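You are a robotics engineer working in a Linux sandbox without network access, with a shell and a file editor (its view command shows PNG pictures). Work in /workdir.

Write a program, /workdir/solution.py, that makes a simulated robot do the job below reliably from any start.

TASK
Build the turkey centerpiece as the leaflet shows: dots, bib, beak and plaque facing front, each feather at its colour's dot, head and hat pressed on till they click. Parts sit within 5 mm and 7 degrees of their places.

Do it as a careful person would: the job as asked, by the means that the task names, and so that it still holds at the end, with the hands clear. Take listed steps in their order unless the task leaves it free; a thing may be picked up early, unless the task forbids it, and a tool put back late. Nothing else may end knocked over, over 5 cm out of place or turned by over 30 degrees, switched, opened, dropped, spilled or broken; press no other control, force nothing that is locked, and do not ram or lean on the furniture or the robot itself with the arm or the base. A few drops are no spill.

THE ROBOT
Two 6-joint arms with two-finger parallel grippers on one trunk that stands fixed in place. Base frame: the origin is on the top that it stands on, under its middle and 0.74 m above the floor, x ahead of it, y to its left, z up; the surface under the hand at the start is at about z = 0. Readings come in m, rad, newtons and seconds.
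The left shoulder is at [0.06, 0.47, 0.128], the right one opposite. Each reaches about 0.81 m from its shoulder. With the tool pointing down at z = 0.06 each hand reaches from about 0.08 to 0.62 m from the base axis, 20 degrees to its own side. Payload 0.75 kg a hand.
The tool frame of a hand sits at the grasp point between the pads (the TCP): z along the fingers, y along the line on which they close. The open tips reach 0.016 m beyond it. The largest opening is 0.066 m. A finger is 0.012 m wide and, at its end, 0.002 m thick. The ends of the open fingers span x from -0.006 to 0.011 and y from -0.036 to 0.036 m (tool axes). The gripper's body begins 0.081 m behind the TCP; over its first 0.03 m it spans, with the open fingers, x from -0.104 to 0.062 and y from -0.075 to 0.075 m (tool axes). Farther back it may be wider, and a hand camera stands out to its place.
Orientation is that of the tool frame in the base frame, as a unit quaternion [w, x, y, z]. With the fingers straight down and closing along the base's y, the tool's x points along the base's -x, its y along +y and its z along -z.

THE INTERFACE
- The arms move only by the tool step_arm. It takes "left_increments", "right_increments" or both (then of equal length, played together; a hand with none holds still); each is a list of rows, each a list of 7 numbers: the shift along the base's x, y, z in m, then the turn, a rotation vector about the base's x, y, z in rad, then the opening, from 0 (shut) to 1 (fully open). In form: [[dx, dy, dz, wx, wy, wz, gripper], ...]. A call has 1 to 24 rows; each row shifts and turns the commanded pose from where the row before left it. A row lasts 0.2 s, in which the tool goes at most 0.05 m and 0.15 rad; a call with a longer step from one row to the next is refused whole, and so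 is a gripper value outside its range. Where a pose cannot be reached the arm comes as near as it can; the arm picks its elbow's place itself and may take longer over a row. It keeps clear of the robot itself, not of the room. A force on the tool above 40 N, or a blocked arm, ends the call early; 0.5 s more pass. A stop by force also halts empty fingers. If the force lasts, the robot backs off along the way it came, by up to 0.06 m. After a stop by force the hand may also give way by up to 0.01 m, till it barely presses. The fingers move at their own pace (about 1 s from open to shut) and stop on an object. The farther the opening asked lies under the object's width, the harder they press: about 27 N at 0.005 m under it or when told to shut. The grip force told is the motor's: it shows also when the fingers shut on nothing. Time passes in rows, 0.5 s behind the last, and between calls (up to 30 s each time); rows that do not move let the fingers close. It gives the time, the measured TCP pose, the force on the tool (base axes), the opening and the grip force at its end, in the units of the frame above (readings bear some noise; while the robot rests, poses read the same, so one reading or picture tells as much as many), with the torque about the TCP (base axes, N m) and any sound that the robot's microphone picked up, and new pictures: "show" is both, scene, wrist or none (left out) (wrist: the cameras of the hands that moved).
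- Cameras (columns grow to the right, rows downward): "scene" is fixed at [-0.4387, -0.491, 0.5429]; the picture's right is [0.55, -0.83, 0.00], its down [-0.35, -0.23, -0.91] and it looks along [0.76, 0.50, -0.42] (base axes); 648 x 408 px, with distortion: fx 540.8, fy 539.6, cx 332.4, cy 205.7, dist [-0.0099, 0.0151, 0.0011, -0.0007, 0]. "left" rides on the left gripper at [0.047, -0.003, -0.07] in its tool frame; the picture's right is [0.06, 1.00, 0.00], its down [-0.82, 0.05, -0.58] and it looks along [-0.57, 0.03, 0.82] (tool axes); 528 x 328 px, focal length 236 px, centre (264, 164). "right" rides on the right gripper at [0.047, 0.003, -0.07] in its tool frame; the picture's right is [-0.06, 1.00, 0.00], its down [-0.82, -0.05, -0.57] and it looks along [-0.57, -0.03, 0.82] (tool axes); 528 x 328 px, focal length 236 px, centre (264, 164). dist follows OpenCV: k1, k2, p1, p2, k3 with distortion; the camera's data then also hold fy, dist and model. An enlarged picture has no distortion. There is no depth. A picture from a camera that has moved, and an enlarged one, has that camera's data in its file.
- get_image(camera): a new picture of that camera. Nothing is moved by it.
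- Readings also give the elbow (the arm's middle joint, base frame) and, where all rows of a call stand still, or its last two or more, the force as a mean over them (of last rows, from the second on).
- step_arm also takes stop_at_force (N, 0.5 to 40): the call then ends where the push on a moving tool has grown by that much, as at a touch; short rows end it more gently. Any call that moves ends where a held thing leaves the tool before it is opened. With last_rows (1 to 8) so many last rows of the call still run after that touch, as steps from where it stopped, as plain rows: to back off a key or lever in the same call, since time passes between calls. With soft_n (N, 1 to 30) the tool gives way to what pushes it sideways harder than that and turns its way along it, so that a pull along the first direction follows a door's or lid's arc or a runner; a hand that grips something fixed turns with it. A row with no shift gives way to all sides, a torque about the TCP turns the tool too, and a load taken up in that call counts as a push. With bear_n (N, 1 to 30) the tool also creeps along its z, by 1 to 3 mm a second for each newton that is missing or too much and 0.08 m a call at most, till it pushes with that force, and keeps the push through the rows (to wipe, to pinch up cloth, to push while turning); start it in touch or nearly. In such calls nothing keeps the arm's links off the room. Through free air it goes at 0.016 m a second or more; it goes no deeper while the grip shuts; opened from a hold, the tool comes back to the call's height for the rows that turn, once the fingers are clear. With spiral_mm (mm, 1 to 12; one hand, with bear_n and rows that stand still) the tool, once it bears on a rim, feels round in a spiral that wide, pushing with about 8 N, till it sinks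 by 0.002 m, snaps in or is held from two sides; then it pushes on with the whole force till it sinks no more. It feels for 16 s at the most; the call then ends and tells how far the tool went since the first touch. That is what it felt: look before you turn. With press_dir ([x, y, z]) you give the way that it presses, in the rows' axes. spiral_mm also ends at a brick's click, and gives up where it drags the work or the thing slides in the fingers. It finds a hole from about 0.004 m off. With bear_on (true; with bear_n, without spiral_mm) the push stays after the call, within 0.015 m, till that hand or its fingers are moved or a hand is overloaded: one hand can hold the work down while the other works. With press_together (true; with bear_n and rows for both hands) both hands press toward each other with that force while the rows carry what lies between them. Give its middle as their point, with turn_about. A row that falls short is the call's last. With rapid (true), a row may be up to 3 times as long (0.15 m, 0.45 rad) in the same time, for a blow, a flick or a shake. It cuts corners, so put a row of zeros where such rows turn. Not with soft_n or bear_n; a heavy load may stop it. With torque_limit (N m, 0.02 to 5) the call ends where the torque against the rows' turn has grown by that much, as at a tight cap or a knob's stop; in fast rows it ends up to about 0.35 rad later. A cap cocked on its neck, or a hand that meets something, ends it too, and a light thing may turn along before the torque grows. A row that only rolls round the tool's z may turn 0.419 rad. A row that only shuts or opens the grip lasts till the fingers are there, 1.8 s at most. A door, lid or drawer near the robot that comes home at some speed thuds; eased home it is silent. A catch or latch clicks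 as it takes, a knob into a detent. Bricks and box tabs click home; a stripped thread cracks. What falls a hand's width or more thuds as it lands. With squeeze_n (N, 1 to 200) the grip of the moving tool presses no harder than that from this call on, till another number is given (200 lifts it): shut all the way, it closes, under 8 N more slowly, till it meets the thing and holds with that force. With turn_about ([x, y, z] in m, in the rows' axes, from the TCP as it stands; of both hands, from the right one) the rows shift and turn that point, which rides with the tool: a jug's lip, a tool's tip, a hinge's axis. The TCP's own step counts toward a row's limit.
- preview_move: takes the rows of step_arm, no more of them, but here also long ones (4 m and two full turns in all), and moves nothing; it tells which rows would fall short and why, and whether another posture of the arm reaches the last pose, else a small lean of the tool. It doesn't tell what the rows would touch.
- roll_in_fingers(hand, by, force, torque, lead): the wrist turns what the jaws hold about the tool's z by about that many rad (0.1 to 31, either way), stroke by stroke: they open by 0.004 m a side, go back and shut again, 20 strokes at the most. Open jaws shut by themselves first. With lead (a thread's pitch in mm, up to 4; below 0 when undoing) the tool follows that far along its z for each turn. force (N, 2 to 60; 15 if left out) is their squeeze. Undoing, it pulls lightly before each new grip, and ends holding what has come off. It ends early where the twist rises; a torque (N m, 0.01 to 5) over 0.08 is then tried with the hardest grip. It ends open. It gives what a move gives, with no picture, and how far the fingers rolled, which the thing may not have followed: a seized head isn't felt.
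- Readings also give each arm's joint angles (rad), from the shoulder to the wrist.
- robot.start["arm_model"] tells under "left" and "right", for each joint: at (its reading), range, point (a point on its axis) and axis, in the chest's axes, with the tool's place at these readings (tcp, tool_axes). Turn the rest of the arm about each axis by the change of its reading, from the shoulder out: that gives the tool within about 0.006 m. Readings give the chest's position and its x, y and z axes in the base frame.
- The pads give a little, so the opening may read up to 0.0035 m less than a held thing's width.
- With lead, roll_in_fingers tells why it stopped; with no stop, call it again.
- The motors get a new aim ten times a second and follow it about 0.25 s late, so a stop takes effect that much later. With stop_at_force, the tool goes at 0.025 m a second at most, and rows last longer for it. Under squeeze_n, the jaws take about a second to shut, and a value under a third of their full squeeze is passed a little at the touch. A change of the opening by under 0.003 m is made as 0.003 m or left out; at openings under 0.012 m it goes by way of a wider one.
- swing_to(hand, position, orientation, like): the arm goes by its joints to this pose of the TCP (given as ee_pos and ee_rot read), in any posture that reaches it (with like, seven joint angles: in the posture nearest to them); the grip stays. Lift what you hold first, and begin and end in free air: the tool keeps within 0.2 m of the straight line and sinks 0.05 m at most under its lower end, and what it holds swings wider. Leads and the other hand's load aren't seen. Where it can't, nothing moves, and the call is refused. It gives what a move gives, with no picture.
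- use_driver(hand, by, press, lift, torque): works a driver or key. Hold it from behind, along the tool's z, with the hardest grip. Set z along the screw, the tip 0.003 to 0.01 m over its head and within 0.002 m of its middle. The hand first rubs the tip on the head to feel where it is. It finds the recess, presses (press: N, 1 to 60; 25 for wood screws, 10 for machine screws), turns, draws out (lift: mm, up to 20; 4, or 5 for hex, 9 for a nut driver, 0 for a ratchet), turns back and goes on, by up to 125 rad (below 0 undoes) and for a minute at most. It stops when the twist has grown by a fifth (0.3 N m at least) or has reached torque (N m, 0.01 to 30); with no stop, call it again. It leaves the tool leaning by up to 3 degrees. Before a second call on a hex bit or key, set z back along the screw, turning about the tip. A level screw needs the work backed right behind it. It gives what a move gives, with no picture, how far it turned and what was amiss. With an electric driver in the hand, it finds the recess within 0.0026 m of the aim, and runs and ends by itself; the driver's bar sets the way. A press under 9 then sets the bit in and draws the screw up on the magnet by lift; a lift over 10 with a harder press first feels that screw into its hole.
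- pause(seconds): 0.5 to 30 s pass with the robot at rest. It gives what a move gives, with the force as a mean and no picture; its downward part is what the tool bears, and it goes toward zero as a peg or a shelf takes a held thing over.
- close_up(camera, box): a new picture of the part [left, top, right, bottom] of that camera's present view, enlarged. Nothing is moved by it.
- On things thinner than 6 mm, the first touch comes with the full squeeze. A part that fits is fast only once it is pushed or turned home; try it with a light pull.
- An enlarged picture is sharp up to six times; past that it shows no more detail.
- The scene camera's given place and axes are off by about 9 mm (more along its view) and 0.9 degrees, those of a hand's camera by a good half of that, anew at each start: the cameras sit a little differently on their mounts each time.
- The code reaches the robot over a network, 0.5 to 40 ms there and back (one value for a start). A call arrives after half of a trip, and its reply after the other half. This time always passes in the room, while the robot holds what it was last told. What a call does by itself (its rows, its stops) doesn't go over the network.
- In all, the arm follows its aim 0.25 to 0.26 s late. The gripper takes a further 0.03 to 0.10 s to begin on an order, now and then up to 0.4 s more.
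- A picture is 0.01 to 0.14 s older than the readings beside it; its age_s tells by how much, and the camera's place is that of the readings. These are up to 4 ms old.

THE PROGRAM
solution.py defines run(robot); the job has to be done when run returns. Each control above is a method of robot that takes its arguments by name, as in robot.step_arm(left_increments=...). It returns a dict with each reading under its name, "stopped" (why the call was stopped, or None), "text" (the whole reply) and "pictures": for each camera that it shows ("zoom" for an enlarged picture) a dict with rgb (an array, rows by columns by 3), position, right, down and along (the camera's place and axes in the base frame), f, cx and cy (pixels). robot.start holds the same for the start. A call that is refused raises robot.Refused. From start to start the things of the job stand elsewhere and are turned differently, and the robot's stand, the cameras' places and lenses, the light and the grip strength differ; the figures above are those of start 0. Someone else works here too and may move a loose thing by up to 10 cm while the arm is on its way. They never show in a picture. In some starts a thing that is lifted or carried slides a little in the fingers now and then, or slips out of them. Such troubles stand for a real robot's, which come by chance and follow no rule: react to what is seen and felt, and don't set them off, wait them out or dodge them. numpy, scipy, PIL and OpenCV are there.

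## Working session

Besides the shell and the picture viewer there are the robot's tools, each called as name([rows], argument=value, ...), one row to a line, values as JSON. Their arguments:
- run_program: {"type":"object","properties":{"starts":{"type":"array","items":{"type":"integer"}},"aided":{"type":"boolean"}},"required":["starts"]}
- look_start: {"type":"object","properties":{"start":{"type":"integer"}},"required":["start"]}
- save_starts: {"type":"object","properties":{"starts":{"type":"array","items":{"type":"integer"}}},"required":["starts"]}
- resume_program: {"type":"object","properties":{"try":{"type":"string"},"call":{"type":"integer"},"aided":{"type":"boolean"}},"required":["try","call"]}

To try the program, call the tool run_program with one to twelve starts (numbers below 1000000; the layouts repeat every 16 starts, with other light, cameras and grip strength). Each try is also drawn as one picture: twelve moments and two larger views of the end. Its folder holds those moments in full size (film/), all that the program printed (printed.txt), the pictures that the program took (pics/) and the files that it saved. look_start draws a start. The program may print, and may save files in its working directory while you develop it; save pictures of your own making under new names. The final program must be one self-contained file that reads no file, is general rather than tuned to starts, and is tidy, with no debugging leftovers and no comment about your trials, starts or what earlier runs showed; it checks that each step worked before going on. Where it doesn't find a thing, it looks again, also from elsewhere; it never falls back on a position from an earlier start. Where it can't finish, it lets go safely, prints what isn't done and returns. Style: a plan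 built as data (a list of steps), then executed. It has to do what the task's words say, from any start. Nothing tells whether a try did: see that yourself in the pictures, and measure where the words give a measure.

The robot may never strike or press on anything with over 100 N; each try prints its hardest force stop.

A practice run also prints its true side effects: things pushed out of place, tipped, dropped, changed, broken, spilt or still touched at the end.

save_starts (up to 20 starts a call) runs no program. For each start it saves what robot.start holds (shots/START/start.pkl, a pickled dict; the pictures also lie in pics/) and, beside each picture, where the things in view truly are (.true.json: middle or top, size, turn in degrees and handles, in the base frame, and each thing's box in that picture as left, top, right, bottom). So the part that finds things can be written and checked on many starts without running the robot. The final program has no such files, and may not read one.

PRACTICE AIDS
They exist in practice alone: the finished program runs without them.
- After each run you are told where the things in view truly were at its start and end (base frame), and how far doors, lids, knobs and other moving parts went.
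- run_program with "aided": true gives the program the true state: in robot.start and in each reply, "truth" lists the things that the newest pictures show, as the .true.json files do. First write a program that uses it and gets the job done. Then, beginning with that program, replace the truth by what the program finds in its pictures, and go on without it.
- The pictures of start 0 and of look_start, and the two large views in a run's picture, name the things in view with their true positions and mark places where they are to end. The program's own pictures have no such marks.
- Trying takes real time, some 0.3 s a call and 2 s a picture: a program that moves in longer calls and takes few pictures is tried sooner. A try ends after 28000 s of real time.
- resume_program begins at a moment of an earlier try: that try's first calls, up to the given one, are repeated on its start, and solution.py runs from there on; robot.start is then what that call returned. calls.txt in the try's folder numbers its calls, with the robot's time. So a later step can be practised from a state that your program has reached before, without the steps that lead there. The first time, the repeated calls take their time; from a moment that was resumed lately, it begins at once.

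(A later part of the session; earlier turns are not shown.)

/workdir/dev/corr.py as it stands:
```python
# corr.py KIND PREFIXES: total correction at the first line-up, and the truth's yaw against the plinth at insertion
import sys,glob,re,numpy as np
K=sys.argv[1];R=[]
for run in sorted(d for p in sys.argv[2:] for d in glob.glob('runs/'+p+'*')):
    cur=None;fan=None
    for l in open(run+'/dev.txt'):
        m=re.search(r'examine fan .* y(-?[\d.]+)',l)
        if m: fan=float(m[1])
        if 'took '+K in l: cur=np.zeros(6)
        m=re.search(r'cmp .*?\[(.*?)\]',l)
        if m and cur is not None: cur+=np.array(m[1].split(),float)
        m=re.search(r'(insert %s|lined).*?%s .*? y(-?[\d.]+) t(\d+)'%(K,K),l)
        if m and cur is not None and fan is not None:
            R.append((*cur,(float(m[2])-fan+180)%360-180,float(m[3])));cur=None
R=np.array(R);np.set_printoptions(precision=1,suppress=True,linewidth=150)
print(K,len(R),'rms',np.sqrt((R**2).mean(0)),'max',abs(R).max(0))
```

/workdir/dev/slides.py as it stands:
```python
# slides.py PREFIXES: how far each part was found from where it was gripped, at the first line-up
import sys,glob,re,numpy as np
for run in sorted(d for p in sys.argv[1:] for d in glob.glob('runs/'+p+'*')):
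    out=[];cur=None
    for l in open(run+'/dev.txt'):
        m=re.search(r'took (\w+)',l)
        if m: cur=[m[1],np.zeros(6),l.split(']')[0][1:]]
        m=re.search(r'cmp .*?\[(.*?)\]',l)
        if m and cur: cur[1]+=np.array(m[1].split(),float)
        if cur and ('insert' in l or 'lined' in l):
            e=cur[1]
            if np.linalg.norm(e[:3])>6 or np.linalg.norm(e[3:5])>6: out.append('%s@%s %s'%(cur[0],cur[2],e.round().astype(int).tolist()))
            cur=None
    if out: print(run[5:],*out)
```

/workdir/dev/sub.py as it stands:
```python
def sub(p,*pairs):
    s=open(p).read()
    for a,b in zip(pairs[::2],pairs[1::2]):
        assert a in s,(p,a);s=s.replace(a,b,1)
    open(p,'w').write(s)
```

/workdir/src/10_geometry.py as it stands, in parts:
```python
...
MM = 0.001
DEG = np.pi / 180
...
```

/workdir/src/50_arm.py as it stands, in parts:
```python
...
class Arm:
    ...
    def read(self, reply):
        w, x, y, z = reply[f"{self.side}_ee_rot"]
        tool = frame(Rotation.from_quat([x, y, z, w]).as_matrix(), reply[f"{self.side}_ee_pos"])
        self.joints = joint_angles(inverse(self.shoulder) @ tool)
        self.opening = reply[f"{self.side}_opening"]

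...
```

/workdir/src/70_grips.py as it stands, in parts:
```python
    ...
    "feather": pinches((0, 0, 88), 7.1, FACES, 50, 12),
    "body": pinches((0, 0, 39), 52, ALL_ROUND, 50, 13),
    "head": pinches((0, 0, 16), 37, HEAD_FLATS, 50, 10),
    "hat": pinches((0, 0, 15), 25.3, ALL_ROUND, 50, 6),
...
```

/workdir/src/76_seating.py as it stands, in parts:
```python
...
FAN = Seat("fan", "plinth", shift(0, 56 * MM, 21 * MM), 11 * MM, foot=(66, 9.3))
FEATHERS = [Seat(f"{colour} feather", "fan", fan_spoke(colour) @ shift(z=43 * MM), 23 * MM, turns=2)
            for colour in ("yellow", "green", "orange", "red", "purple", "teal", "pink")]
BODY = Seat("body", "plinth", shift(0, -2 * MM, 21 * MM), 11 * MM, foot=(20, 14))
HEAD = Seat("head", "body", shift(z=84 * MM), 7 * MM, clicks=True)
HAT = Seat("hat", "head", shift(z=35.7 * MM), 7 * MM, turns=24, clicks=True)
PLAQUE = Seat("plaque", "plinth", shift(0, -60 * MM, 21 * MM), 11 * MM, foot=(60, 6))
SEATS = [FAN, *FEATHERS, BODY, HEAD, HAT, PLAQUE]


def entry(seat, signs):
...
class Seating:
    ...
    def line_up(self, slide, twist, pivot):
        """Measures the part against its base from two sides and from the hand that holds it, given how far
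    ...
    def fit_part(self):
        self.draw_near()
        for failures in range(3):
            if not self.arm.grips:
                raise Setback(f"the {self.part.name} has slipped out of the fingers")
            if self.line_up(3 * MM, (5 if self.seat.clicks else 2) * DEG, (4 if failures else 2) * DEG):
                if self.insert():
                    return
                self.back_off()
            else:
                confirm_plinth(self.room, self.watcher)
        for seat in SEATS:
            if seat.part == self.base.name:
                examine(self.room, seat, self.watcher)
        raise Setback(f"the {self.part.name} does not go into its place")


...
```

```bash
cd /workdir; for r in runs/034*; do sed -n '/set the head on/,/set the hat on/p' $r/dev.txt | grep "took\|cmp\|lined\|insert\|bear\|exam" | cut -c1-120 | head -7; echo; done
```

```text
[508]  took head right lean 20 op 35.5
[516]    cmp l sup 0.86 0.86 [ 1.9  0.1  0.8 -0.2 -0.9 -0. ] 
[519]    cmp l sup 0.86 0.85 [-0.2 -0.1 -0.1 -0.1  0.1 -0. ] 
[520]    cmp r sup 1.00 0.79 [ 0.1  0.   0.1 -0.   0.   0. ] 
[520]    lined True [ 0.2 -0.1 20.9] head [316, 45, 146] y38.0 t1 body [313, 49, 66] y37.0 t0
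[532]    cmp l sup 0.87 0.86 [-0.3  0.5 -0.2  0.  -0.1  0. ] 
[534]    cmp l sup 0.77 0.84 [ 0.1 -0.3 -0.3  0.   0.1 -0. ] 

[528]  took head right lean 20 op 35.3
[536]    cmp l sup 0.80 0.62 0.62 [-1.5 -0.2  5.4 -4.3  0.7 -0.1] 
[541]    cmp l sup 0.88 0.75 [-0.3  0.1  0.5 -0.2  3.  -0.7] 
[542]    cmp r sup 0.00 0.59 0.66 [ 0.1  0.2 -0.1  1.  -0.5 -1.2] UNCOUNTED
[542]    lined True [-1.5  1.2 27. ] head [320, 49, 152] y36.0 t6 body [319, 52, 66] y36.0 t0
[557]  bear False right [  0.4  -5.  -14.1]
[557]  insert head IN [ -3.1  -4.5 -14.2  -1.3   1.6   0.4] head [319, 48, 130] y39.0 t11

[485]  took head right lean 20 op 35.3
[492]    cmp l sup 0.88 0.82 [ 1.4  1.   0.4 -0.3 -0.9 -0.1] 
[498]    cmp l sup 0.69 0.92 [-0.5  0.1 -0.3  0.4  0.3  0. ] 
[499]    cmp r sup 0.91 0.78 [-0.1  0.   0.  -0.1  0.3  0.3] 
[499]    lined True [ 1.5  1.7 19.1] head [308, 47, 145] y31.0 t0 body [305, 49, 66] y31.0 t0
[507]    cmp l sup 0.71 0.87 [ 0.9  0.9 -0.   0.2 -0.1 -0. ] 
[512]    cmp l sup 0.82 0.77 [ 0.4  0.2 -1.  -0.3  0.3  0. ] 

[489]  took head right lean 20 op 35.6
[497]    cmp l sup 0.87 0.85 [-0.6  2.1  0.6 -0.2 -0.9 -0.1] 
[501]    cmp l sup 0.66 0.90 [-0.6 -0.2 -0.4  0.2 -0.1 -0.1] 
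[502]    cmp r sup 0.86 0.80 [ 0.1  0.   0.1 -0.2  0.3 -0.2] 
[502]    lined True [-1.1  2.9 19.3] head [311, 44, 145] y30.0 t0 body [310, 46, 66] y30.0 t0
[510]    cmp l sup 0.56 0.81 [ 1.2  0.2 -0.3  0.1  0.6 -0. ] 
[514]    cmp l sup 0.82 0.76 [-0.1 -0.   0.5 -0.2 -0.2 -0. ] 

[471]  took head right lean 30 op 35.5
[479]    cmp l sup 0.84 0.79 [ 0.7  0.6  0.4  0.3 -1.2 -0. ] 
[482]    cmp l sup 0.84 0.90 [-0.5 -0.3 -0.2 -0.2  0.4  0. ] 
[483]    cmp r sup 0.00 0.77 [-0.   0.   0.  -0.   0.2  0.1] UNCOUNTED
[483]    lined True [-0.1  0.7 20.2] head [340, 65, 146] y30.0 t0 body [338, 69, 66] y29.0 t0
[493]    cmp l sup 0.83 0.88 [ 0.2  1.2  0.2 -0.3  0.1 -0. ] 
[496]    cmp l sup 0.77 0.70 [ 0.2 -0.  -0.4 -0.   0.1 -0. ] 

[512]  took head right lean 20 op 35.5
[519]    cmp l sup 0.73 0.80 [ 1.9 -1.6  0.6 -3.1 -2.8  0. ] 
[523]    cmp l sup 0.75 0.70 [ 0.1  0.3  0.4 -0.   0.1 -0.3] 
[524]    cmp r sup 0.77 0.87 [-0.4 -0.5 -0.5 -0.4 -0.1  0.3] 
[524]    lined True [ 2.  -0.6 22.1] head [314, 44, 148] y26.0 t4 body [311, 47, 66] y25.0 t0
[536]    cmp l sup 0.68 0.74 [-0.1  0.1  0.4 -1.1  1.2  0. ] 
[540]    cmp l sup 0.65 0.81 [ 0.4  0.   0.2  0.1 -0.6  0. ] 
```

```bash
cd /workdir; for r in runs/032* runs/028*; do sed -n '/set the head on/,/set the hat on/p' $r/dev.txt | grep "took head\|lined" | head -2 | cut -d']' -f2- | cut -c1-75 | tr '\n' ' '; echo; done; sed -n '/set the head on/,/set the hat on/p' runs/034_start103/dev.txt | cut -c1-140
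```

```text
  took head right lean 30 op 35.7     lined True [-1.4  0.1 19.9] head [340, 65, 145] y33.0 t0 body [339, 70, 
  took head right lean 0 op 35.7     lined True [-0.6  1.3 17. ] head [228, -30, 143] y19.0 t0 body [227, -2 
  took head right lean 20 op 35.7     lined True [ 2.2 -0.1 21.5] head [320, 51, 147] y33.0 t1 body [315, 54, 
  took head right lean 20 op 35.9     lined True [ 2.2  0.5 20.3] head [320, 49, 146] y35.0 t1 body [316, 51, 
  took head right lean 0 op 35.7     lined True [-0.2  0.3 26.5] head [224, -17, 152] y22.0 t1 body [223, -1 
  took head right lean 20 op 35.8     lined True [ 0.9  1.8 20.3] head [322, 49, 146] y35.0 t1 body [319, 51, 
  took head right lean 20 op 35.5     lined True [ 0.1  0.6 19. ] head [317, 44, 144] y31.0 t0 body [314, 48, 
  took head right lean 10 op 35.7     lined True [-0.2 -0.  25.2] head [254, 9, 151] y24.0 t5 body [251, 12,  
  took head right lean 20 op 35.7     lined True [ 0.3  0.2 20.2] head [308, 47, 146] y31.0 t0 body [306, 50, 
  took head right lean 10 op 35.6     lined True [ 3.5 -1.4 20.4] head [285, 29, 146] y24.0 t0 body [279, 33, 
  took head right lean 20 op 35.7     lined True [ 2.4  1.6 22.6] head [321, 49, 148] y26.0 t0 body [317, 51, 

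  took head right lean 0 op 35.6     lined True [ 2.7 -1.4 18.7] head [238, 4, 144] y22.0 t1 body [233, 9, 6 
  took head right lean 0 op 35.6     lined True [ 1.4 -1.2 18. ] head [232, -32, 144] y19.0 t0 body [228, -2 
  took head right lean 20 op 35.5     lined True [ 2.2  0.7 18. ] head [318, 51, 143] y32.0 t0 body [315, 54, 
  took head right lean 20 op 35.7     lined True [ 3.1 -0.8 19.3] head [318, 45, 145] y30.0 t0 body [312, 49, 
  took head right lean 20 op 35.6     lined True [ 0.5  0.9 19.4] head [313, 47, 145] y30.0 t0 body [311, 50, 

  took head right lean 20 op 35.5     lined True [ 4.5 -0.5 21.7] head [315, 44, 147] y26.0 t1 body [309, 47, 
  took head right lean 30 op 35.7     lined True [ 0.5  1.6 17.8] head [321, 49, 143] y37.0 t0 body [319, 52, 
[514] == set the head on t 1140 cpu 59
[520]    recheck sup 0.87 [ 0.  -0.7  0.3  0.  -0.  -0. ] lean 0.0/0
[522]    recheck sup 0.86 [-0.1  0.1 -0.2  0.2  0.2  0.3] lean 0.3/0
[528]  took head right lean 20 op 35.3
[532]  bring head n 47 z 50 tilt 0
[536]    cmp l sup 0.80 0.62 0.62 [-1.5 -0.2  5.4 -4.3  0.7 -0.1] 
[541]    cmp l sup 0.88 0.75 [-0.3  0.1  0.5 -0.2  3.  -0.7] 
[542]    cmp r sup 0.00 0.59 0.66 [ 0.1  0.2 -0.1  1.  -0.5 -1.2] UNCOUNTED
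[542]    lined True [-1.5  1.2 27. ] head [320, 49, 152] y36.0 t6 body [319, 52, 66] y36.0 t0
[557]  bear False right [  0.4  -5.  -14.1]
[557]  insert head IN [ -3.1  -4.5 -14.2  -1.3   1.6   0.4] head [319, 48, 130] y39.0 t11
[561]    plinth sup 0.85 [ 0.8 -0.9  0. ]
[562]    cmp l sup 0.82 0.92 [  0.6  -0.2   2.6 -11.4  -3.   -0.3] 
[568]    cmp r sup 0.59 0.91 [-0.1 -0.  -0.1 -0.2 -0.7  1.8] 
[568]  examine head [  0.4  -0.2   2.5 -11.6  -3.5   1.6] head [318, 50, 130] y39.0 t12
[568] == press the head home t 1255 cpu 63
[574]    recheck sup 0.93 [-0.5  0.2  2.3 -0.2  0.3  0.6] lean 12.0/12
[576]    recheck sup 0.87 [ 0.6 -0.1 -0.3 -0.1  0.1  0.1] lean 12.0/12
[582]  took head left lean 0 op 3.4
[588]  bear True left [ 0.9  0.6 -1.5]
[596]    cmp r sup 0.67 0.91 [ 0.1 -1.3  0.6 -0.  -0.6 -1.4] 
[596]  examine head [ 0.1 -1.3  0.6 -0.  -0.6 -1.4] head [321, 47, 126] y35.0 t0
[596] == set the hat on t 1312 cpu 64
```

```bash
cd /workdir; python3 - <<'EOF'
exec(open('/workdir/dev/sub.py').read())
sub('src/70_grips.py','HEAD_FLATS, 50, 10)','HEAD_FLATS, 50, 8)','ALL_ROUND, 50, 13)','ALL_ROUND, 50, 11)')
sub('src/76_seating.py',
'''            if self.line_up(3 * MM, (5 if self.seat.clicks else 2) * DEG, (4 if failures else 2) * DEG):''',
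'''            if self.line_up(3 * MM, TWIST_IN_GRIP.get(self.part.kind, 2) * DEG, (4 if failures else 2) * DEG):''',
'''SEATS = [FAN, *FEATHERS, BODY, HEAD, HAT, PLAQUE]
''','''SEATS = [FAN, *FEATHERS, BODY, HEAD, HAT, PLAQUE]
TWIST_IN_GRIP = {"feather": 0.7, "head": 5, "hat": 5}  # degrees; a flat blade lies true between the pads
''')
EOF
./build.sh dev/hooks.py dev/full.py
```

```text
(no output)
```

run_program(starts=[101,102,104,105,107,108,109,111,112,113,114,119], aided=true)

```text
start 101: the program ran to its end; ended at 1413 s after 648 calls; force stops 0; side effects: none; picture: runs/035_start101/film.png
truly, at the start (base frame, m): turkey plinth middle [0.275, 0.09, 0.016], turned 163.0 degrees; tail fan middle [0.472, -0.252, 0.041], turned -112.0 degrees; purple feather middle [0.374, 0.336, 0.066], turned -99.0 degrees; red feather middle [0.281, 0.32, 0.066], turned -99.0 degrees; orange feather middle [0.3, 0.442, 0.066], turned -99.0 degrees; yellow feather middle [0.365, 0.275, 0.066], turned -99.0 degrees; green feather middle [0.271, 0.258, 0.066], turned -99.0 degrees; teal feather middle [0.384, 0.397, 0.066], turned -99.0 degrees; pink feather middle [0.291, 0.381, 0.066], turned -99.0 degrees; turkey body middle [0.101, -0.091, 0.045], turned 137.0 degrees; thanks plaque middle [0.279, -0.153, 0.018], turned -86.0 degrees; turkey head middle [0.336, -0.214, 0.021], turned -87.0 degrees; pilgrim hat middle [0.435, -0.417, 0.014], turned 27.0 degrees; feather holder middle [0.33, 0.343, 0.013], turned -99.0 degrees; turkey leaflet middle [0.664, 0.428, 0.133], turned -93.0 degrees
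truly, at the end (base frame, m): turkey plinth middle [0.312, 0.049, 0.016], turned 31.0 degrees; tail fan middle [0.282, 0.097, 0.062], turned 31.0 degrees; purple feather middle [0.204, 0.05, 0.087], turned -149.0 degrees; red feather middle [0.224, 0.061, 0.115], turned -149.0 degrees; orange feather middle [0.25, 0.077, 0.133], turned 31.0 degrees; yellow feather middle [0.28, 0.095, 0.14], turned 31.0 degrees; green feather middle [0.314, 0.116, 0.133], turned 31.0 degrees; teal feather middle [0.341, 0.132, 0.115], turned 31.0 degrees; pink feather middle [0.36, 0.144, 0.087], turned 31.0 degrees; turkey body middle [0.313, 0.048, 0.066], turned 31.0 degrees; thanks plaque middle [0.342, -0.002, 0.039], turned 31.0 degrees; turkey head middle [0.315, 0.044, 0.126], turned 31.0 degrees; pilgrim hat middle [0.313, 0.048, 0.154], turned -145.0 degrees; feather holder middle [0.33, 0.343, 0.013], turned -99.0 degrees; turkey leaflet middle [0.664, 0.428, 0.133], turned -93.0 degrees
The turkey is built.
OK fan 1.2/0/0 yel 3.8/0/3 gre 1.3/0/3 ora 3.7/0/3 red 3.4/0/3 pur 3.6/0/3 tea 1.8/0/3 pin 1.9/0/3 bod 1.1/0/0 hea 1.1/0/0 hat 0.7/0/0 pla 1.0/0/0

start 102: the program ran to its end; ended at 1386 s after 636 calls; force stops 0; side effects: none; picture: runs/035_start102/film.png
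truly, at the start (base frame, m): turkey plinth middle [0.232, -0.06, 0.016], turned 77.0 degrees; tail fan middle [0.467, -0.275, 0.041], turned -121.0 degrees; purple feather middle [0.284, 0.232, 0.066], turned -79.0 degrees; red feather middle [0.202, 0.185, 0.066], turned -79.0 degrees; orange feather middle [0.178, 0.306, 0.066], turned -79.0 degrees; yellow feather middle [0.296, 0.171, 0.066], turned -79.0 degrees; green feather middle [0.214, 0.124, 0.066], turned -79.0 degrees; teal feather middle [0.272, 0.293, 0.066], turned -79.0 degrees; pink feather middle [0.19, 0.246, 0.066], turned -79.0 degrees; turkey body middle [0.067, -0.124, 0.045], turned 23.0 degrees; thanks plaque middle [0.195, -0.292, 0.018], turned -79.0 degrees; turkey head middle [0.275, -0.402, 0.021], turned -108.0 degrees; pilgrim hat middle [0.392, -0.414, 0.014], turned -21.0 degrees; feather holder middle [0.24, 0.224, 0.013], turned -79.0 degrees; turkey leaflet middle [0.548, 0.352, 0.133], turned -82.0 degrees
truly, at the end (base frame, m): turkey plinth middle [0.22, -0.01, 0.016], turned 21.0 degrees; tail fan middle [0.2, 0.042, 0.062], turned 21.0 degrees; purple feather middle [0.115, 0.008, 0.087], turned -159.0 degrees; red feather middle [0.136, 0.016, 0.115], turned -159.0 degrees; orange feather middle [0.165, 0.028, 0.133], turned -159.0 degrees; yellow feather middle [0.197, 0.041, 0.14], turned 21.0 degrees; green feather middle [0.234, 0.056, 0.133], turned 21.0 degrees; teal feather middle [0.263, 0.067, 0.115], turned 21.0 degrees; pink feather middle [0.284, 0.075, 0.087], turned 21.0 degrees; turkey body middle [0.221, -0.012, 0.066], turned 21.0 degrees; thanks plaque middle [0.242, -0.066, 0.039], turned 21.0 degrees; turkey head middle [0.223, -0.016, 0.126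], turned 21.0 degrees; pilgrim hat middle [0.221, -0.012, 0.154], turned 179.0 degrees; turkey leaflet middle [0.548, 0.352, 0.133], turned -82.0 degrees
The turkey is built.
OK fan 0.3/0/0 yel 3.2/0/3 gre 1.8/0/3 ora 2.8/0/3 red 3.6/0/3 pur 3.4/0/3 tea 2.0/0/3 pin 2.0/0/3 bod 0.6/0/0 hea 0.7/0/0 hat 0.3/0/0 pla 0.5/0/0

start 104: the program ran to its end; ended at 1389 s after 627 calls; force stops 0; side effects: none; picture: runs/035_start104/film.png
truly, at the start (base frame, m): turkey plinth middle [0.262, 0.149, 0.016], turned 2.0 degrees; tail fan middle [0.365, -0.26, 0.041], turned -80.0 degrees; purple feather middle [0.396, 0.469, 0.066], turned -61.0 degrees; red feather middle [0.332, 0.398, 0.066], turned -61.0 degrees; orange feather middle [0.272, 0.507, 0.066], turned -61.0 degrees; yellow feather middle [0.425, 0.414, 0.066], turned -61.0 degrees; green feather middle [0.362, 0.344, 0.066], turned -61.0 degrees; teal feather middle [0.366, 0.523, 0.066], turned -61.0 degrees; pink feather middle [0.302, 0.452, 0.066], turned -61.0 degrees; turkey body middle [0.49, -0.011, 0.045], turned -4.0 degrees; thanks plaque middle [0.178, -0.153, 0.018], turned -54.0 degrees; turkey head middle [0.267, -0.194, 0.021], turned -114.0 degrees; pilgrim hat middle [0.165, -0.368, 0.014], turned -115.0 degrees; feather holder middle [0.356, 0.447, 0.013], turned -61.0 degrees; turkey leaflet middle [0.626, 0.44, 0.133], turned -78.0 degrees; brown tempera bottle middle [0.705, -0.44, 0.071], turned 0.0 degrees
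truly, at the end (base frame, m): turkey plinth middle [0.313, 0.047, 0.016], turned 31.0 degrees; tail fan middle [0.284, 0.095, 0.062], turned 31.0 degrees; purple feather middle [0.206, 0.05, 0.087], turned -149.0 degrees; red feather middle [0.226, 0.06, 0.115], turned -149.0 degrees; orange feather middle [0.252, 0.076, 0.133], turned 31.0 degrees; yellow feather middle [0.286, 0.096, 0.14], turned 31.0 degrees; green feather middle [0.317, 0.115, 0.133], turned 31.0 degrees; teal feather middle [0.343, 0.131, 0.115], turned 31.0 degrees; pink feather middle [0.362, 0.142, 0.087], turned 31.0 degrees; turkey body middle [0.315, 0.046, 0.066], turned 31.0 degrees; thanks plaque middle [0.344, -0.004, 0.039], turned 31.0 degrees; turkey head middle [0.317, 0.041, 0.126], turned 31.0 degrees; pilgrim hat middle [0.314, 0.045, 0.154], turned 116.0 degrees; feather holder middle [0.355, 0.447, 0.013], turned -61.0 degrees; turkey leaflet middle [0.626, 0.44, 0.133], turned -78.0 degrees
The turkey is built.
OK fan 0.2/0/0 yel 2.2/0/3 gre 3.4/0/3 ora 2.3/0/3 red 2.1/0/3 pur 2.5/0/3 tea 3.2/0/3 pin 2.5/0/3 bod 1.4/0/0 hea 0.5/0/0 hat 0.3/0/0 pla 0.4/0/0

start 105: the program ran to its end; ended at 1534 s after 683 calls; force stops 0; side effects: none; picture: runs/035_start105/film.png
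truly, at the start (base frame, m): turkey plinth middle [0.196, -0.021, 0.016], turned 152.0 degrees; tail fan middle [0.46, -0.201, 0.041], turned -126.0 degrees; purple feather middle [0.446, 0.264, 0.066], turned -87.0 degrees; red feather middle [0.358, 0.229, 0.066], turned -87.0 degrees; orange feather middle [0.352, 0.353, 0.066], turned -87.0 degrees; yellow feather middle [0.45, 0.202, 0.066], turned -87.0 degrees; green feather middle [0.361, 0.167, 0.066], turned -87.0 degrees; teal feather middle [0.443, 0.326, 0.066], turned -87.0 degrees; pink feather middle [0.355, 0.291, 0.066], turned -87.0 degrees; turkey body middle [0.192, -0.19, 0.045], turned -78.0 degrees; thanks plaque middle [0.084, -0.301, 0.018], turned -56.0 degrees; pilgrim hat middle [0.298, -0.354, 0.014], turned 129.0 degrees; feather holder middle [0.402, 0.262, 0.013], turned -87.0 degrees; turkey leaflet middle [0.618, 0.199, 0.133], turned -87.0 degrees; red tempera bottle middle [0.705, -0.36, 0.071], turned 0.0 degrees; yellow tempera bottle middle [0.685, -0.45, 0.071], turned 0.0 degrees
truly, at the end (base frame, m): turkey plinth middle [0.254, 0.017, 0.016], turned 25.0 degrees; tail fan middle [0.23, 0.067, 0.062], turned 24.0 degrees; purple feather middle [0.147, 0.031, 0.087], turned -156.0 degrees; red feather middle [0.168, 0.039, 0.115], turned 24.0 degrees; orange feather middle [0.196, 0.052, 0.133], turned 24.0 degrees; yellow feather middle [0.233, 0.068, 0.14], turned 24.0 degrees; green feather middle [0.264, 0.083, 0.133], turned 24.0 degrees; teal feather middle [0.293, 0.096, 0.115], turned 24.0 degrees; pink feather middle [0.313, 0.105, 0.087], turned 24.0 degrees; turkey body middle [0.254, 0.015, 0.066], turned 25.0 degrees; thanks plaque middle [0.279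, -0.037, 0.039], turned 24.0 degrees; turkey head middle [0.256, 0.011, 0.126], turned 24.0 degrees; pilgrim hat middle [0.254, 0.015, 0.154], turned -129.0 degrees; feather holder middle [0.401, 0.262, 0.013], turned -87.0 degrees; yellow tempera bottle middle [0.685, -0.45, 0.071], turned 0.0 degrees
Setback at 'put the purple feather in at its dot': the purple feather does not go into its place.
The turkey is built.
OK fan 0.8/-1/0 yel 2.7/-1/3 gre 2.0/-1/3 ora 2.7/-1/3 red 2.8/-1/3 pur 3.2/-1/3 tea 3.0/-1/3 pin 2.6/-1/3 bod 1.1/0/0 hea 1.0/-1/0 hat 0.9/0/0 pla 0.5/-1/0

start 107: the program ran to its end; ended at 1361 s after 612 calls; force stops 0; side effects: none; picture: runs/035_start107/film.png
truly, at the start (base frame, m): turkey plinth middle [0.385, 0.011, 0.016], turned -77.0 degrees; tail fan middle [0.503, -0.245, 0.041], turned -59.0 degrees; purple feather middle [0.344, 0.302, 0.066], turned -72.0 degrees; red feather middle [0.269, 0.244, 0.066], turned -72.0 degrees; orange feather middle [0.23, 0.362, 0.066], turned -72.0 degrees; yellow feather middle [0.364, 0.243, 0.066], turned -72.0 degrees; green feather middle [0.288, 0.185, 0.066], turned -72.0 degrees; teal feather middle [0.325, 0.361, 0.066], turned -72.0 degrees; pink feather middle [0.249, 0.303, 0.066], turned -72.0 degrees; turkey body middle [0.302, -0.232, 0.045], turned 175.0 degrees; thanks plaque middle [0.175, -0.262, 0.018], turned -77.0 degrees; turkey head middle [0.262, -0.351, 0.021], turned -50.0 degrees; pilgrim hat middle [0.399, -0.365, 0.014], turned 63.0 degrees; feather holder middle [0.302, 0.288, 0.013], turned -72.0 degrees; turkey leaflet middle [0.659, 0.281, 0.133], turned -88.0 degrees
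truly, at the end (base frame, m): turkey plinth middle [0.277, 0.035, 0.016], turned 22.0 degrees; tail fan middle [0.256, 0.087, 0.062], turned 22.0 degrees; purple feather middle [0.171, 0.053, 0.087], turned 22.0 degrees; red feather middle [0.192, 0.061, 0.115], turned -158.0 degrees; orange feather middle [0.221, 0.073, 0.133], turned 22.0 degrees; yellow feather middle [0.253, 0.086, 0.14], turned 22.0 degrees; green feather middle [0.29, 0.101, 0.133], turned 22.0 degrees; teal feather middle [0.318, 0.114, 0.115], turned -158.0 degrees; pink feather middle [0.339, 0.122, 0.087], turned 22.0 degrees; turkey body middle [0.278, 0.033, 0.066], turned 22.0 degrees; thanks plaque middle [0.299, -0.021, 0.039], turned 22.0 degrees; turkey head middle [0.28, 0.028, 0.126], turned 22.0 degrees; pilgrim hat middle [0.278, 0.033, 0.154], turned 33.0 degrees; feather holder middle [0.301, 0.288, 0.013], turned -72.0 degrees
The turkey is built.
OK fan 0.1/0/0 yel 3.2/0/3 gre 1.8/0/3 ora 2.7/0/3 red 3.2/0/3 pur 3.1/0/3 tea 2.6/0/3 pin 2.3/0/3 bod 0.5/0/0 hea 0.8/0/0 hat 0.3/0/0 pla 0.6/0/0

start 108: the program ran to its end; ended at 1451 s after 663 calls; force stops 0; side effects: none; picture: runs/035_start108/film.png
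truly, at the start (base frame, m): turkey plinth middle [0.387, -0.028, 0.016], turned -103.0 degrees; tail fan middle [0.559, -0.243, 0.041], turned -93.0 degrees; purple feather middle [0.479, 0.301, 0.066], turned -83.0 degrees; red feather middle [0.393, 0.26, 0.066], turned -83.0 degrees; orange feather middle [0.379, 0.383, 0.066], turned -83.0 degrees; yellow feather middle [0.486, 0.239, 0.066], turned -83.0 degrees; green feather middle [0.4, 0.198, 0.066], turned -83.0 degrees; teal feather middle [0.472, 0.362, 0.066], turned -83.0 degrees; pink feather middle [0.386, 0.321, 0.066], turned -83.0 degrees; turkey body middle [0.246, -0.222, 0.045], turned -93.0 degrees; thanks plaque middle [0.147, -0.259, 0.018], turned -88.0 degrees; turkey head middle [0.389, -0.277, 0.021], turned -108.0 degrees; pilgrim hat middle [0.335, -0.494, 0.014], turned 51.0 degrees; feather holder middle [0.434, 0.296, 0.013], turned -83.0 degrees; turkey leaflet middle [0.668, 0.263, 0.133], turned -90.0 degrees
truly, at the end (base frame, m): turkey plinth middle [0.304, 0.05, 0.016], turned 27.0 degrees; tail fan middle [0.279, 0.1, 0.062], turned 27.0 degrees; purple feather middle [0.198, 0.059, 0.087], turned 27.0 degrees; red feather middle [0.218, 0.069, 0.115], turned -153.0 degrees; orange feather middle [0.245, 0.083, 0.133], turned 27.0 degrees; yellow feather middle [0.281, 0.101, 0.14], turned 27.0 degrees; green feather middle [0.312, 0.117, 0.133], turned 27.0 degrees; teal feather middle [0.339, 0.132, 0.115], turned 27.0 degrees; pink feather middle [0.359, 0.142, 0.087], turned 27.0 degrees; turkey body middle [0.305, 0.049, 0.066], turned 27.0 degrees; thanks plaque middle [0.331, -0.003, 0.039], turned 27.0 degrees; turkey head middle [0.308, 0.045, 0.126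], turned 27.0 degrees; pilgrim hat middle [0.305, 0.049, 0.154], turned 102.0 degrees; feather holder middle [0.434, 0.296, 0.013], turned -83.0 degrees
The turkey is built.
OK fan 0.4/0/0 yel 2.7/0/3 gre 2.5/0/3 ora 2.6/0/3 red 2.2/0/3 pur 2.0/0/3 tea 2.8/0/3 pin 2.6/0/3 bod 1.2/0/0 hea 1.5/0/0 hat 0.8/0/0 pla 0.5/0/0

start 109: the program ran to its end; ended at 1416 s after 634 calls; force stops 0; side effects: none; picture: runs/035_start109/film.png
truly, at the start (base frame, m): turkey plinth middle [0.362, -0.168, 0.016], turned -7.0 degrees; tail fan middle [0.382, -0.379, 0.041], turned -93.0 degrees; purple feather middle [0.405, 0.208, 0.066], turned -93.0 degrees; red feather middle [0.313, 0.181, 0.066], turned -93.0 degrees; orange feather middle [0.319, 0.305, 0.066], turned -93.0 degrees; yellow feather middle [0.402, 0.146, 0.066], turned -93.0 degrees; green feather middle [0.31, 0.119, 0.066], turned -93.0 degrees; teal feather middle [0.408, 0.27, 0.066], turned -93.0 degrees; pink feather middle [0.316, 0.243, 0.066], turned -93.0 degrees; turkey body middle [0.231, -0.478, 0.045], turned -168.0 degrees; thanks plaque middle [0.187, -0.289, 0.018], turned -125.0 degrees; turkey head middle [0.249, -0.399, 0.021], turned -93.0 degrees; pilgrim hat middle [0.317, -0.503, 0.014], turned 31.0 degrees; turkey leaflet middle [0.59, 0.329, 0.133], turned -81.0 degrees; feather holder middle [0.36, 0.21, 0.013], turned -93.0 degrees; yellow tempera bottle middle [0.685, -0.5, 0.071], turned 0.0 degrees
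truly, at the end (base frame, m): turkey plinth middle [0.241, -0.03, 0.016], turned 19.0 degrees; tail fan middle [0.223, 0.023, 0.062], turned 19.0 degrees; purple feather middle [0.136, -0.005, 0.087], turned -161.0 degrees; red feather middle [0.158, 0.002, 0.115], turned -161.0 degrees; orange feather middle [0.187, 0.01, 0.133], turned -161.0 degrees; yellow feather middle [0.225, 0.024, 0.14], turned 19.0 degrees; green feather middle [0.259, 0.034, 0.133], turned 19.0 degrees; teal feather middle [0.287, 0.046, 0.115], turned 19.0 degrees; pink feather middle [0.309, 0.052, 0.087], turned 19.0 degrees; turkey body middle [0.241, -0.032, 0.066], turned 19.0 degrees; thanks plaque middle [0.26, -0.086, 0.039], turned 19.0 degrees; turkey head middle [0.243, -0.037, 0.126], turned 19.0 degrees; pilgrim hat middle [0.241, -0.032, 0.154], turned 8.0 degrees; turkey leaflet middle [0.59, 0.329, 0.133], turned -81.0 degrees; yellow tempera bottle middle [0.685, -0.5, 0.071], turned 0.0 degrees; brown tempera bottle middle [0.705, -0.59, 0.071], turned 0.0 degrees
The turkey is built.
OK fan 0.2/0/0 yel 2.5/0/3 gre 3.1/0/3 ora 3.1/0/3 red 2.6/0/3 pur 3.2/0/3 tea 2.6/0/3 pin 2.6/0/3 bod 0.9/0/0 hea 0.6/0/0 hat 0.7/0/0 pla 0.9/0/0

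start 111: the program ran to its end; ended at 1411 s after 638 calls; force stops 0; side effects: none; picture: runs/035_start111/film.png
truly, at the start (base frame, m): turkey plinth middle [0.323, -0.11, 0.016], turned 49.0 degrees; tail fan middle [0.359, -0.391, 0.041], turned -96.0 degrees; purple feather middle [0.373, 0.255, 0.066], turned -55.0 degrees; red feather middle [0.317, 0.178, 0.066], turned -55.0 degrees; orange feather middle [0.246, 0.279, 0.066], turned -55.0 degrees; yellow feather middle [0.409, 0.204, 0.066], turned -55.0 degrees; green feather middle [0.353, 0.127, 0.066], turned -55.0 degrees; teal feather middle [0.338, 0.306, 0.066], turned -55.0 degrees; pink feather middle [0.282, 0.229, 0.066], turned -55.0 degrees; turkey body middle [0.493, -0.372, 0.045], turned 27.0 degrees; thanks plaque middle [0.185, -0.322, 0.018], turned -105.0 degrees; turkey head middle [0.262, -0.4, 0.021], turned -70.0 degrees; pilgrim hat middle [0.302, -0.512, 0.014], turned 167.0 degrees; feather holder middle [0.337, 0.229, 0.013], turned -55.0 degrees; yellow tempera bottle middle [0.685, -0.5, 0.071], turned 0.0 degrees; red tempera bottle middle [0.705, -0.41, 0.071], turned 0.0 degrees
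truly, at the end (base frame, m): turkey plinth middle [0.235, 0.011, 0.016], turned 21.0 degrees; tail fan middle [0.215, 0.063, 0.062], turned 21.0 degrees; purple feather middle [0.13, 0.03, 0.087], turned -159.0 degrees; red feather middle [0.151, 0.038, 0.115], turned 21.0 degrees; orange feather middle [0.18, 0.049, 0.133], turned -159.0 degrees; yellow feather middle [0.217, 0.064, 0.14], turned 21.0 degrees; green feather middle [0.249, 0.077, 0.133], turned 21.0 degrees; teal feather middle [0.278, 0.088, 0.115], turned 21.0 degrees; pink feather middle [0.299, 0.097, 0.087], turned 21.0 degrees; turkey body middle [0.235, 0.009, 0.066], turned 21.0 degrees; thanks plaque middle [0.257, -0.045, 0.039], turned 21.0 degrees; turkey head middle [0.237, 0.004, 0.126], turned 21.0 degrees; pilgrim hat middle [0.235, 0.009, 0.154], turned -79.0 degrees; yellow tempera bottle middle [0.685, -0.5, 0.071], turned 0.0 degrees; brown tempera bottle middle [0.705, -0.59, 0.071], turned 0.0 degrees
The turkey is built.
OK fan 0.3/0/0 yel 2.2/0/3 gre 1.8/0/3 ora 2.8/0/3 red 3.0/0/3 pur 2.8/0/3 tea 2.0/0/3 pin 2.6/0/3 bod 1.0/0/0 hea 0.8/0/0 hat 0.7/0/0 pla 0.5/0/0

start 112: the program ran to its end; ended at 1411 s after 632 calls; force stops 0; side effects: none; picture: runs/035_start112/film.png
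truly, at the start (base frame, m): turkey plinth middle [0.206, 0.073, 0.016], turned 35.0 degrees; tail fan middle [0.428, -0.274, 0.041], turned -85.0 degrees; purple feather middle [0.451, 0.388, 0.066], turned -106.0 degrees; red feather middle [0.356, 0.384, 0.066], turned -106.0 degrees; orange feather middle [0.391, 0.503, 0.066], turned -106.0 degrees; yellow feather middle [0.434, 0.329, 0.066], turned -106.0 degrees; green feather middle [0.339, 0.324, 0.066], turned -106.0 degrees; teal feather middle [0.469, 0.448, 0.066], turned -106.0 degrees; pink feather middle [0.373, 0.443, 0.066], turned -106.0 degrees; turkey body middle [0.488, -0.025, 0.045], turned -89.0 degrees; thanks plaque middle [0.203, -0.305, 0.018], turned 108.0 degrees; turkey head middle [0.321, -0.241, 0.021], turned -143.0 degrees; pilgrim hat middle [0.455, -0.403, 0.014], turned 169.0 degrees; feather holder middle [0.408, 0.401, 0.013], turned -106.0 degrees; turkey leaflet middle [0.682, 0.276, 0.133], turned -99.0 degrees
truly, at the end (base frame, m): turkey plinth middle [0.31, 0.051, 0.016], turned 32.0 degrees; tail fan middle [0.281, 0.099, 0.062], turned 32.0 degrees; purple feather middle [0.204, 0.051, 0.087], turned -148.0 degrees; red feather middle [0.222, 0.063, 0.115], turned -148.0 degrees; orange feather middle [0.249, 0.079, 0.133], turned -148.0 degrees; yellow feather middle [0.279, 0.097, 0.14], turned 32.0 degrees; green feather middle [0.312, 0.119, 0.133], turned 32.0 degrees; teal feather middle [0.338, 0.135, 0.115], turned 32.0 degrees; pink feather middle [0.357, 0.147, 0.087], turned 32.0 degrees; turkey body middle [0.312, 0.049, 0.066], turned 32.0 degrees; thanks plaque middle [0.342, 0.0, 0.039], turned 32.0 degrees; turkey head middle [0.314, 0.045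, 0.127], turned 32.0 degrees; pilgrim hat middle [0.312, 0.05, 0.155], turned -134.0 degrees; feather holder middle [0.408, 0.401, 0.013], turned -106.0 degrees
The turkey is built.
OK fan 0.8/0/0 yel 2.1/0/3 gre 2.8/0/3 ora 1.9/0/3 red 2.6/0/3 pur 1.7/0/3 tea 2.5/0/3 pin 2.4/0/3 bod 0.9/0/0 hea 0.8/0/1 hat 1.6/0/1 pla 0.2/0/0

start 113: the program ran to its end; ended at 1431 s after 653 calls; force stops 0; side effects: none; picture: runs/035_start113/film.png
truly, at the start (base frame, m): turkey plinth middle [0.353, 0.12, 0.016], turned -122.0 degrees; tail fan middle [0.411, -0.227, 0.041], turned -81.0 degrees; purple feather middle [0.322, 0.404, 0.066], turned -83.0 degrees; red feather middle [0.236, 0.362, 0.066], turned -83.0 degrees; orange feather middle [0.217, 0.479, 0.065], turned -83.0 degrees; yellow feather middle [0.329, 0.342, 0.066], turned -83.0 degrees; green feather middle [0.243, 0.301, 0.066], turned -83.0 degrees; teal feather middle [0.315, 0.465, 0.066], turned -83.0 degrees; pink feather middle [0.23, 0.418, 0.066], turned -83.0 degrees; turkey body middle [0.468, -0.095, 0.045], turned -152.0 degrees; thanks plaque middle [0.234, -0.115, 0.018], turned -124.0 degrees; turkey head middle [0.325, -0.114, 0.021], turned -76.0 degrees; pilgrim hat middle [0.308, -0.264, 0.014], turned -33.0 degrees; feather holder middle [0.277, 0.398, 0.013], turned -83.0 degrees; yellow tempera bottle middle [0.735, -0.35, 0.071], turned 0.0 degrees; brown tempera bottle middle [0.755, -0.44, 0.071], turned 0.0 degrees
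truly, at the end (base frame, m): turkey plinth middle [0.339, 0.071, 0.016], turned 32.0 degrees; tail fan middle [0.309, 0.118, 0.062], turned 32.0 degrees; purple feather middle [0.231, 0.07, 0.087], turned -148.0 degrees; red feather middle [0.251, 0.081, 0.115], turned -148.0 degrees; orange feather middle [0.277, 0.098, 0.133], turned 32.0 degrees; yellow feather middle [0.311, 0.119, 0.14], turned 32.0 degrees; green feather middle [0.341, 0.138, 0.133], turned 32.0 degrees; teal feather middle [0.367, 0.154, 0.115], turned 32.0 degrees; pink feather middle [0.386, 0.166, 0.087], turned 32.0 degrees; turkey body middle [0.34, 0.069, 0.066], turned 32.0 degrees; thanks plaque middle [0.371, 0.02, 0.039], turned 32.0 degrees; turkey head middle [0.343, 0.065, 0.126], turned 32.0 degrees; pilgrim hat middle [0.34, 0.069, 0.154], turned -84.0 degrees; feather holder middle [0.277, 0.398, 0.013], turned -83.0 degrees; turkey leaflet middle [0.636, 0.509, 0.133], turned -81.0 degrees
The turkey is built.
OK fan 0.6/0/0 yel 1.8/0/3 gre 2.2/0/3 ora 3.2/0/3 red 3.6/0/3 pur 3.6/0/3 tea 2.0/0/3 pin 1.9/0/3 bod 0.6/0/0 hea 0.4/0/0 hat 0.3/0/0 pla 0.2/0/0

start 114: the program ran to its end; ended at 1393 s after 626 calls; force stops 0; side effects: none; picture: runs/035_start114/film.png
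truly, at the start (base frame, m): turkey plinth middle [0.262, -0.075, 0.016], turned 177.0 degrees; tail fan middle [0.376, -0.269, 0.041], turned -85.0 degrees; purple feather middle [0.371, 0.201, 0.066], turned -118.0 degrees; red feather middle [0.277, 0.216, 0.066], turned -118.0 degrees; orange feather middle [0.336, 0.325, 0.066], turned -118.0 degrees; yellow feather middle [0.341, 0.146, 0.066], turned -118.0 degrees; teal feather middle [0.4, 0.255, 0.066], turned -118.0 degrees; pink feather middle [0.306, 0.271, 0.066], turned -118.0 degrees; turkey body middle [0.524, -0.294, 0.045], turned 156.0 degrees; thanks plaque middle [0.163, -0.338, 0.018], turned -75.0 degrees; turkey head middle [0.265, -0.228, 0.021], turned -22.0 degrees; pilgrim hat middle [0.268, -0.367, 0.014], turned 84.0 degrees; feather holder middle [0.331, 0.222, 0.013], turned -118.0 degrees; turkey leaflet middle [0.621, 0.215, 0.133], turned -88.0 degrees; red tempera bottle middle [0.705, -0.41, 0.071], turned 0.0 degrees
truly, at the end (base frame, m): turkey plinth middle [0.223, -0.027, 0.016], turned 24.0 degrees; tail fan middle [0.2, 0.024, 0.062], turned 24.0 degrees; purple feather middle [0.117, -0.012, 0.087], turned -156.0 degrees; red feather middle [0.137, -0.003, 0.115], turned -156.0 degrees; orange feather middle [0.165, 0.009, 0.133], turned -156.0 degrees; yellow feather middle [0.202, 0.025, 0.14], turned 24.0 degrees; green feather middle [0.234, 0.039, 0.133], turned 24.0 degrees; teal feather middle [0.262, 0.052, 0.115], turned 24.0 degrees; pink feather middle [0.283, 0.061, 0.087], turned 24.0 degrees; turkey body middle [0.223, -0.029, 0.066], turned 24.0 degrees; thanks plaque middle [0.247, -0.081, 0.039], turned 24.0 degrees; turkey head middle [0.225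, -0.034, 0.126], turned 24.0 degrees; pilgrim hat middle [0.223, -0.029, 0.154], turned -146.0 degrees; yellow tempera bottle middle [0.685, -0.5, 0.071], turned 0.0 degrees
The turkey is built.
OK fan 0.3/0/0 yel 2.0/0/3 gre 1.9/0/3 ora 3.3/0/3 red 3.1/0/3 pur 2.5/0/3 tea 2.0/0/3 pin 2.2/0/3 bod 1.1/0/0 hea 1.1/0/0 hat 0.8/0/0 pla 0.9/0/0

start 119: the program ran to its end; ended at 1426 s after 643 calls; force stops 0; side effects: none; picture: runs/035_start119/film.png
truly, at the start (base frame, m): turkey plinth middle [0.359, 0.048, 0.016], turned 80.0 degrees; tail fan middle [0.485, -0.281, 0.041], turned -57.0 degrees; purple feather middle [0.326, 0.332, 0.066], turned -87.0 degrees; red feather middle [0.238, 0.296, 0.066], turned -87.0 degrees; orange feather middle [0.231, 0.419, 0.066], turned -87.0 degrees; yellow feather middle [0.329, 0.27, 0.066], turned -87.0 degrees; green feather middle [0.241, 0.234, 0.066], turned -87.0 degrees; teal feather middle [0.322, 0.394, 0.066], turned -87.0 degrees; pink feather middle [0.234, 0.357, 0.066], turned -87.0 degrees; turkey body middle [0.436, -0.131, 0.045], turned -143.0 degrees; thanks plaque middle [0.097, -0.174, 0.018], turned -94.0 degrees; turkey head middle [0.395, -0.252, 0.021], turned -8.0 degrees; feather holder middle [0.281, 0.329, 0.013], turned -87.0 degrees; turkey leaflet middle [0.62, 0.316, 0.133], turned -88.0 degrees; yellow tempera bottle middle [0.685, -0.45, 0.071], turned 0.0 degrees; brown tempera bottle middle [0.705, -0.54, 0.071], turned 0.0 degrees
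truly, at the end (base frame, m): turkey plinth middle [0.315, 0.049, 0.016], turned 36.0 degrees; tail fan middle [0.282, 0.094, 0.062], turned 36.0 degrees; purple feather middle [0.209, 0.041, 0.087], turned -144.0 degrees; red feather middle [0.227, 0.054, 0.115], turned -144.0 degrees; orange feather middle [0.252, 0.072, 0.133], turned -144.0 degrees; yellow feather middle [0.284, 0.096, 0.14], turned 36.0 degrees; green feather middle [0.312, 0.116, 0.133], turned 36.0 degrees; teal feather middle [0.337, 0.135, 0.115], turned 36.0 degrees; pink feather middle [0.355, 0.148, 0.087], turned 36.0 degrees; turkey body middle [0.317, 0.048, 0.066], turned 36.0 degrees; thanks plaque middle [0.351, 0.001, 0.039], turned 36.0 degrees; turkey head middle [0.319, 0.044, 0.126], turned 36.0 degrees; pilgrim hat middle [0.317, 0.048, 0.154], turned -151.0 degrees; feather holder middle [0.281, 0.33, 0.013], turned -87.0 degrees; turkey leaflet middle [0.62, 0.316, 0.133], turned -88.0 degrees; yellow tempera bottle middle [0.685, -0.45, 0.071], turned 0.0 degrees
Setback at 'stand the fan in the plinth': the right arm was stopped: stopped in row 7 (right hand): the held thing left the tool; the commanded pose is now the measured one.
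The turkey is built.
OK fan 0.3/0/0 yel 2.6/0/3 gre 1.9/0/3 ora 2.4/0/3 red 2.4/0/3 pur 2.1/0/3 tea 2.6/0/3 pin 2.3/0/3 bod 1.2/0/0 hea 0.6/0/0 hat 1.0/0/0 pla 0.9/0/0
```

```bash
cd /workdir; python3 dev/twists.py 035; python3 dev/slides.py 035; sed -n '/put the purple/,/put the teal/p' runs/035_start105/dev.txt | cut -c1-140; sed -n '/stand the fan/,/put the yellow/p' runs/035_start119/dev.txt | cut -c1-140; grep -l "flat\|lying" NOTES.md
```

```text
035_start105 purple 384 looks 2 [ 0.6 -0.2 -0.5 -0.4 -0.7  1. ] yaw err -2.0
[(('body', 'IN'), 12), (('body', 'OUT'), 1), (('fan', 'IN'), 12), (('feather', 'IN'), 84), (('feather', 'OUT'), 3), (('hat', 'IN'), 12), (('head', 'IN'), 12), (('plaque', 'IN'), 12), (('plaque', 'OUT'), 1)]
looks 2 n 14 in 0.93 rms corr x,y,z [0.4 0.9 0.7] yaw err rms 1.1
looks 3 n 70 in 1.00 rms corr x,y,z [0.4 0.8 0.4] yaw err rms 0.7
slope [-1.35  0.13] rms err 0.76, without the correction 0.55
035_start105 hat@594 [-1, -1, -6, -1, 2, -1]
035_start109 purple@346 [5, -1, -3, 0, -2, 1]
035_start113 fan@179 [2, -1, -16, 0, -2, 0] purple@346 [4, 0, -8, -1, -2, 0]
035_start114 fan@188 [-1, 0, -9, 0, 0, 0]
035_start119 yellow@232 [-1, -2, -8, 0, -1, 0] pink@434 [-1, -1, -6, 0, 0, 0]
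[356] == put the purple feather in at its dot t 829 cpu 49
[362]    recheck sup 1.00 [ 1.1  0.8 -0.5 -0.  -0.1  0.1] sup 0.78 [-1.3  0.1 -0.   0.4  0.6 -0.6] lean 0.5/0
[364]    recheck sup 0.99 [-0.7 -0.1  0.4 -0.1 -0.  -0.1] sup 0.68 [ 2.2  0.5  0.2  0.2 -0.8  0.9] lean 0.6/0
[368]  took purple feather left lean 40 op 6.8
[370]    stands True 0.99 [ 0.3 -0.3 -0.2 -0.1  0.1 -0.1] holder [401, 262, 13] y-87.0 t0 purple [444, 265, 109] y-87.0 t0
[377]    cmp r sup 0.87 0.89 [ 0.6  0.3 -0.  -0.4 -0.9  0.1] 
[380]    cmp r sup 0.79 0.82 [ 0.  -0.5 -0.5 -0.1  0.1  0.9] 
[381]    cmp l sup 0.32 0.71 [-0.   0.   0.   0.1  0.1 -0. ] UNCOUNTED
[384]  insert feather OUT [ 0.9  1.9 23.2  0.9 -0.5  0. ] purple [132, 21, 99] y-157.0 t60
[387]    plinth sup 0.88 [-1.5 -0.7  0.1]
[389]    cmp r sup 0.80 0.84 [ 0.1  0.7  1.4 -0.   0.5  0.9] 
[392]    cmp r sup 0.85 0.91 [ 0.9 -0.9  0.5 -0.5 -0.6  0.1] 
[393]    cmp l sup 0.49 0.71 [-0.1 -0.  -0.1  0.2  0.  -0.3] 
[396]  insert feather OUT [ 0.8  2.2 23.6  1.3 -0.5  0.3] purple [132, 21, 99] y-158.0 t60
[399]    plinth sup 0.93 [ 0.9  1.9 -0. ]
[401]    cmp r sup 0.87 0.91 [-1.5 -0.1 -0.3 -0.3 -0.1  0.1] 
[404]    cmp r sup 0.79 0.84 [ 0.4 -1.1 -1.1  0.1  0.1  0.6] 
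[405]    cmp l sup 0.29 0.71 [-0.   0.  -0.   0.2  0.1 -0.3] UNCOUNTED
[408]  insert feather OUT [-0.3  2.2 23.6  0.9 -0.5  0.4] purple [133, 22, 100] y-159.0 t60
[411]    plinth sup 0.88 [-1.3 -2.1 -0. ]
[412]    cmp r sup 0.92 0.75 [ 0.3  0.2  0.  -0.3 -0.   0.1] 
[412]  examine fan [ 0.3  0.2  0.  -0.3 -0.   0.1] fan [231, 68, 62] y25.0 t0
[412] !! SETBACK in do : the purple feather does not go into its place
[421]    cmp r sup 0.87 0.91 [ 0.9  0.7  1.1 -0.  -0.1  0.1] 
[424]    cmp r sup 0.87 0.84 [-0.1  0.3  0.4 -0.  -0.   0.4] 
[425]    cmp l sup 0.49 0.74 [-0.2  0.3  0.1  0.2  0.1 -0.7] 
[430]  insert feather IN [ 1.9 -0.1  1.5  0.9 -0.4  0.2] purple [148, 31, 87] y-158.0 t62
[434]    plinth sup 0.90 [ 0.3  0.3 -0. ]
[435]    cmp r sup 0.78 0.84 [-0.5 -1.3  1.2  0.4  1.9  1.2] 
[435]  examine purple feather [-0.5 -1.3  1.2  0.4  1.9  1.2] purple [148, 31, 87] y-155.0 t63
[435] == put the teal feather in at its dot t 989 cpu 57
[166] == stand the fan in the plinth t 378 cpu 30
[172]    recheck sup 0.75 [-2.1 -0.8  0.7  0.4  0.1 -0.3] lean 0.4/0
[174]    recheck sup 0.70 [ 0.3 -0.2 -0.1  0.  -0.1  0. ] lean 0.4/0
[180]  took fan right lean 30 op 18.1
[182] !! SETBACK in do : the right arm was stopped: stopped in row 7 (right hand): the held thing left the tool; the commanded pose is now t
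[190]  identify fan [ 0.46 -0.25] True sup 0.94
[194]    recheck sup 0.83 [-4.2 -1.2 -0.   0.  -0.1  0. ] lean 0.1/0
[196]    recheck sup 0.74 [ 0.5 -0.   0.2 -0.1 -0.2  0.2] lean 0.3/0
[201]  took fan right lean 20 op 18.1
[204]  bring fan n 29 z 49 tilt 0
[208]    cmp l sup 0.88 0.62 0.57 [-1.1  0.6 -0.7  0.1  0.6 -0.1] 
[211]    cmp l sup 0.85 0.89 [ 1.1 -0.1  0.6  0.1 -0.3  0.1] 
[212]    cmp r sup 0.86 0.59 0.59 [ 0.1 -0.  -0.   0.  -0.1  0. ] UNCOUNTED
[218]  insert fan IN [-0.6 -0.8  0.8  0.3 -0.3 -0. ] fan [283, 95, 62] y36.0 t0
[222]    plinth sup 0.79 [ 1.  -1.7  0.1]
[223]    cmp l sup 0.78 0.80 [-0.4  0.4  0.2  0.1  0.3 -0.6] 
[223]  examine fan [-0.4  0.4  0.2  0.1  0.3 -0.6] fan [283, 95, 62] y36.0 t0
[223] == put the yellow feather in at its dot t 494 cpu 35
NOTES.md
```

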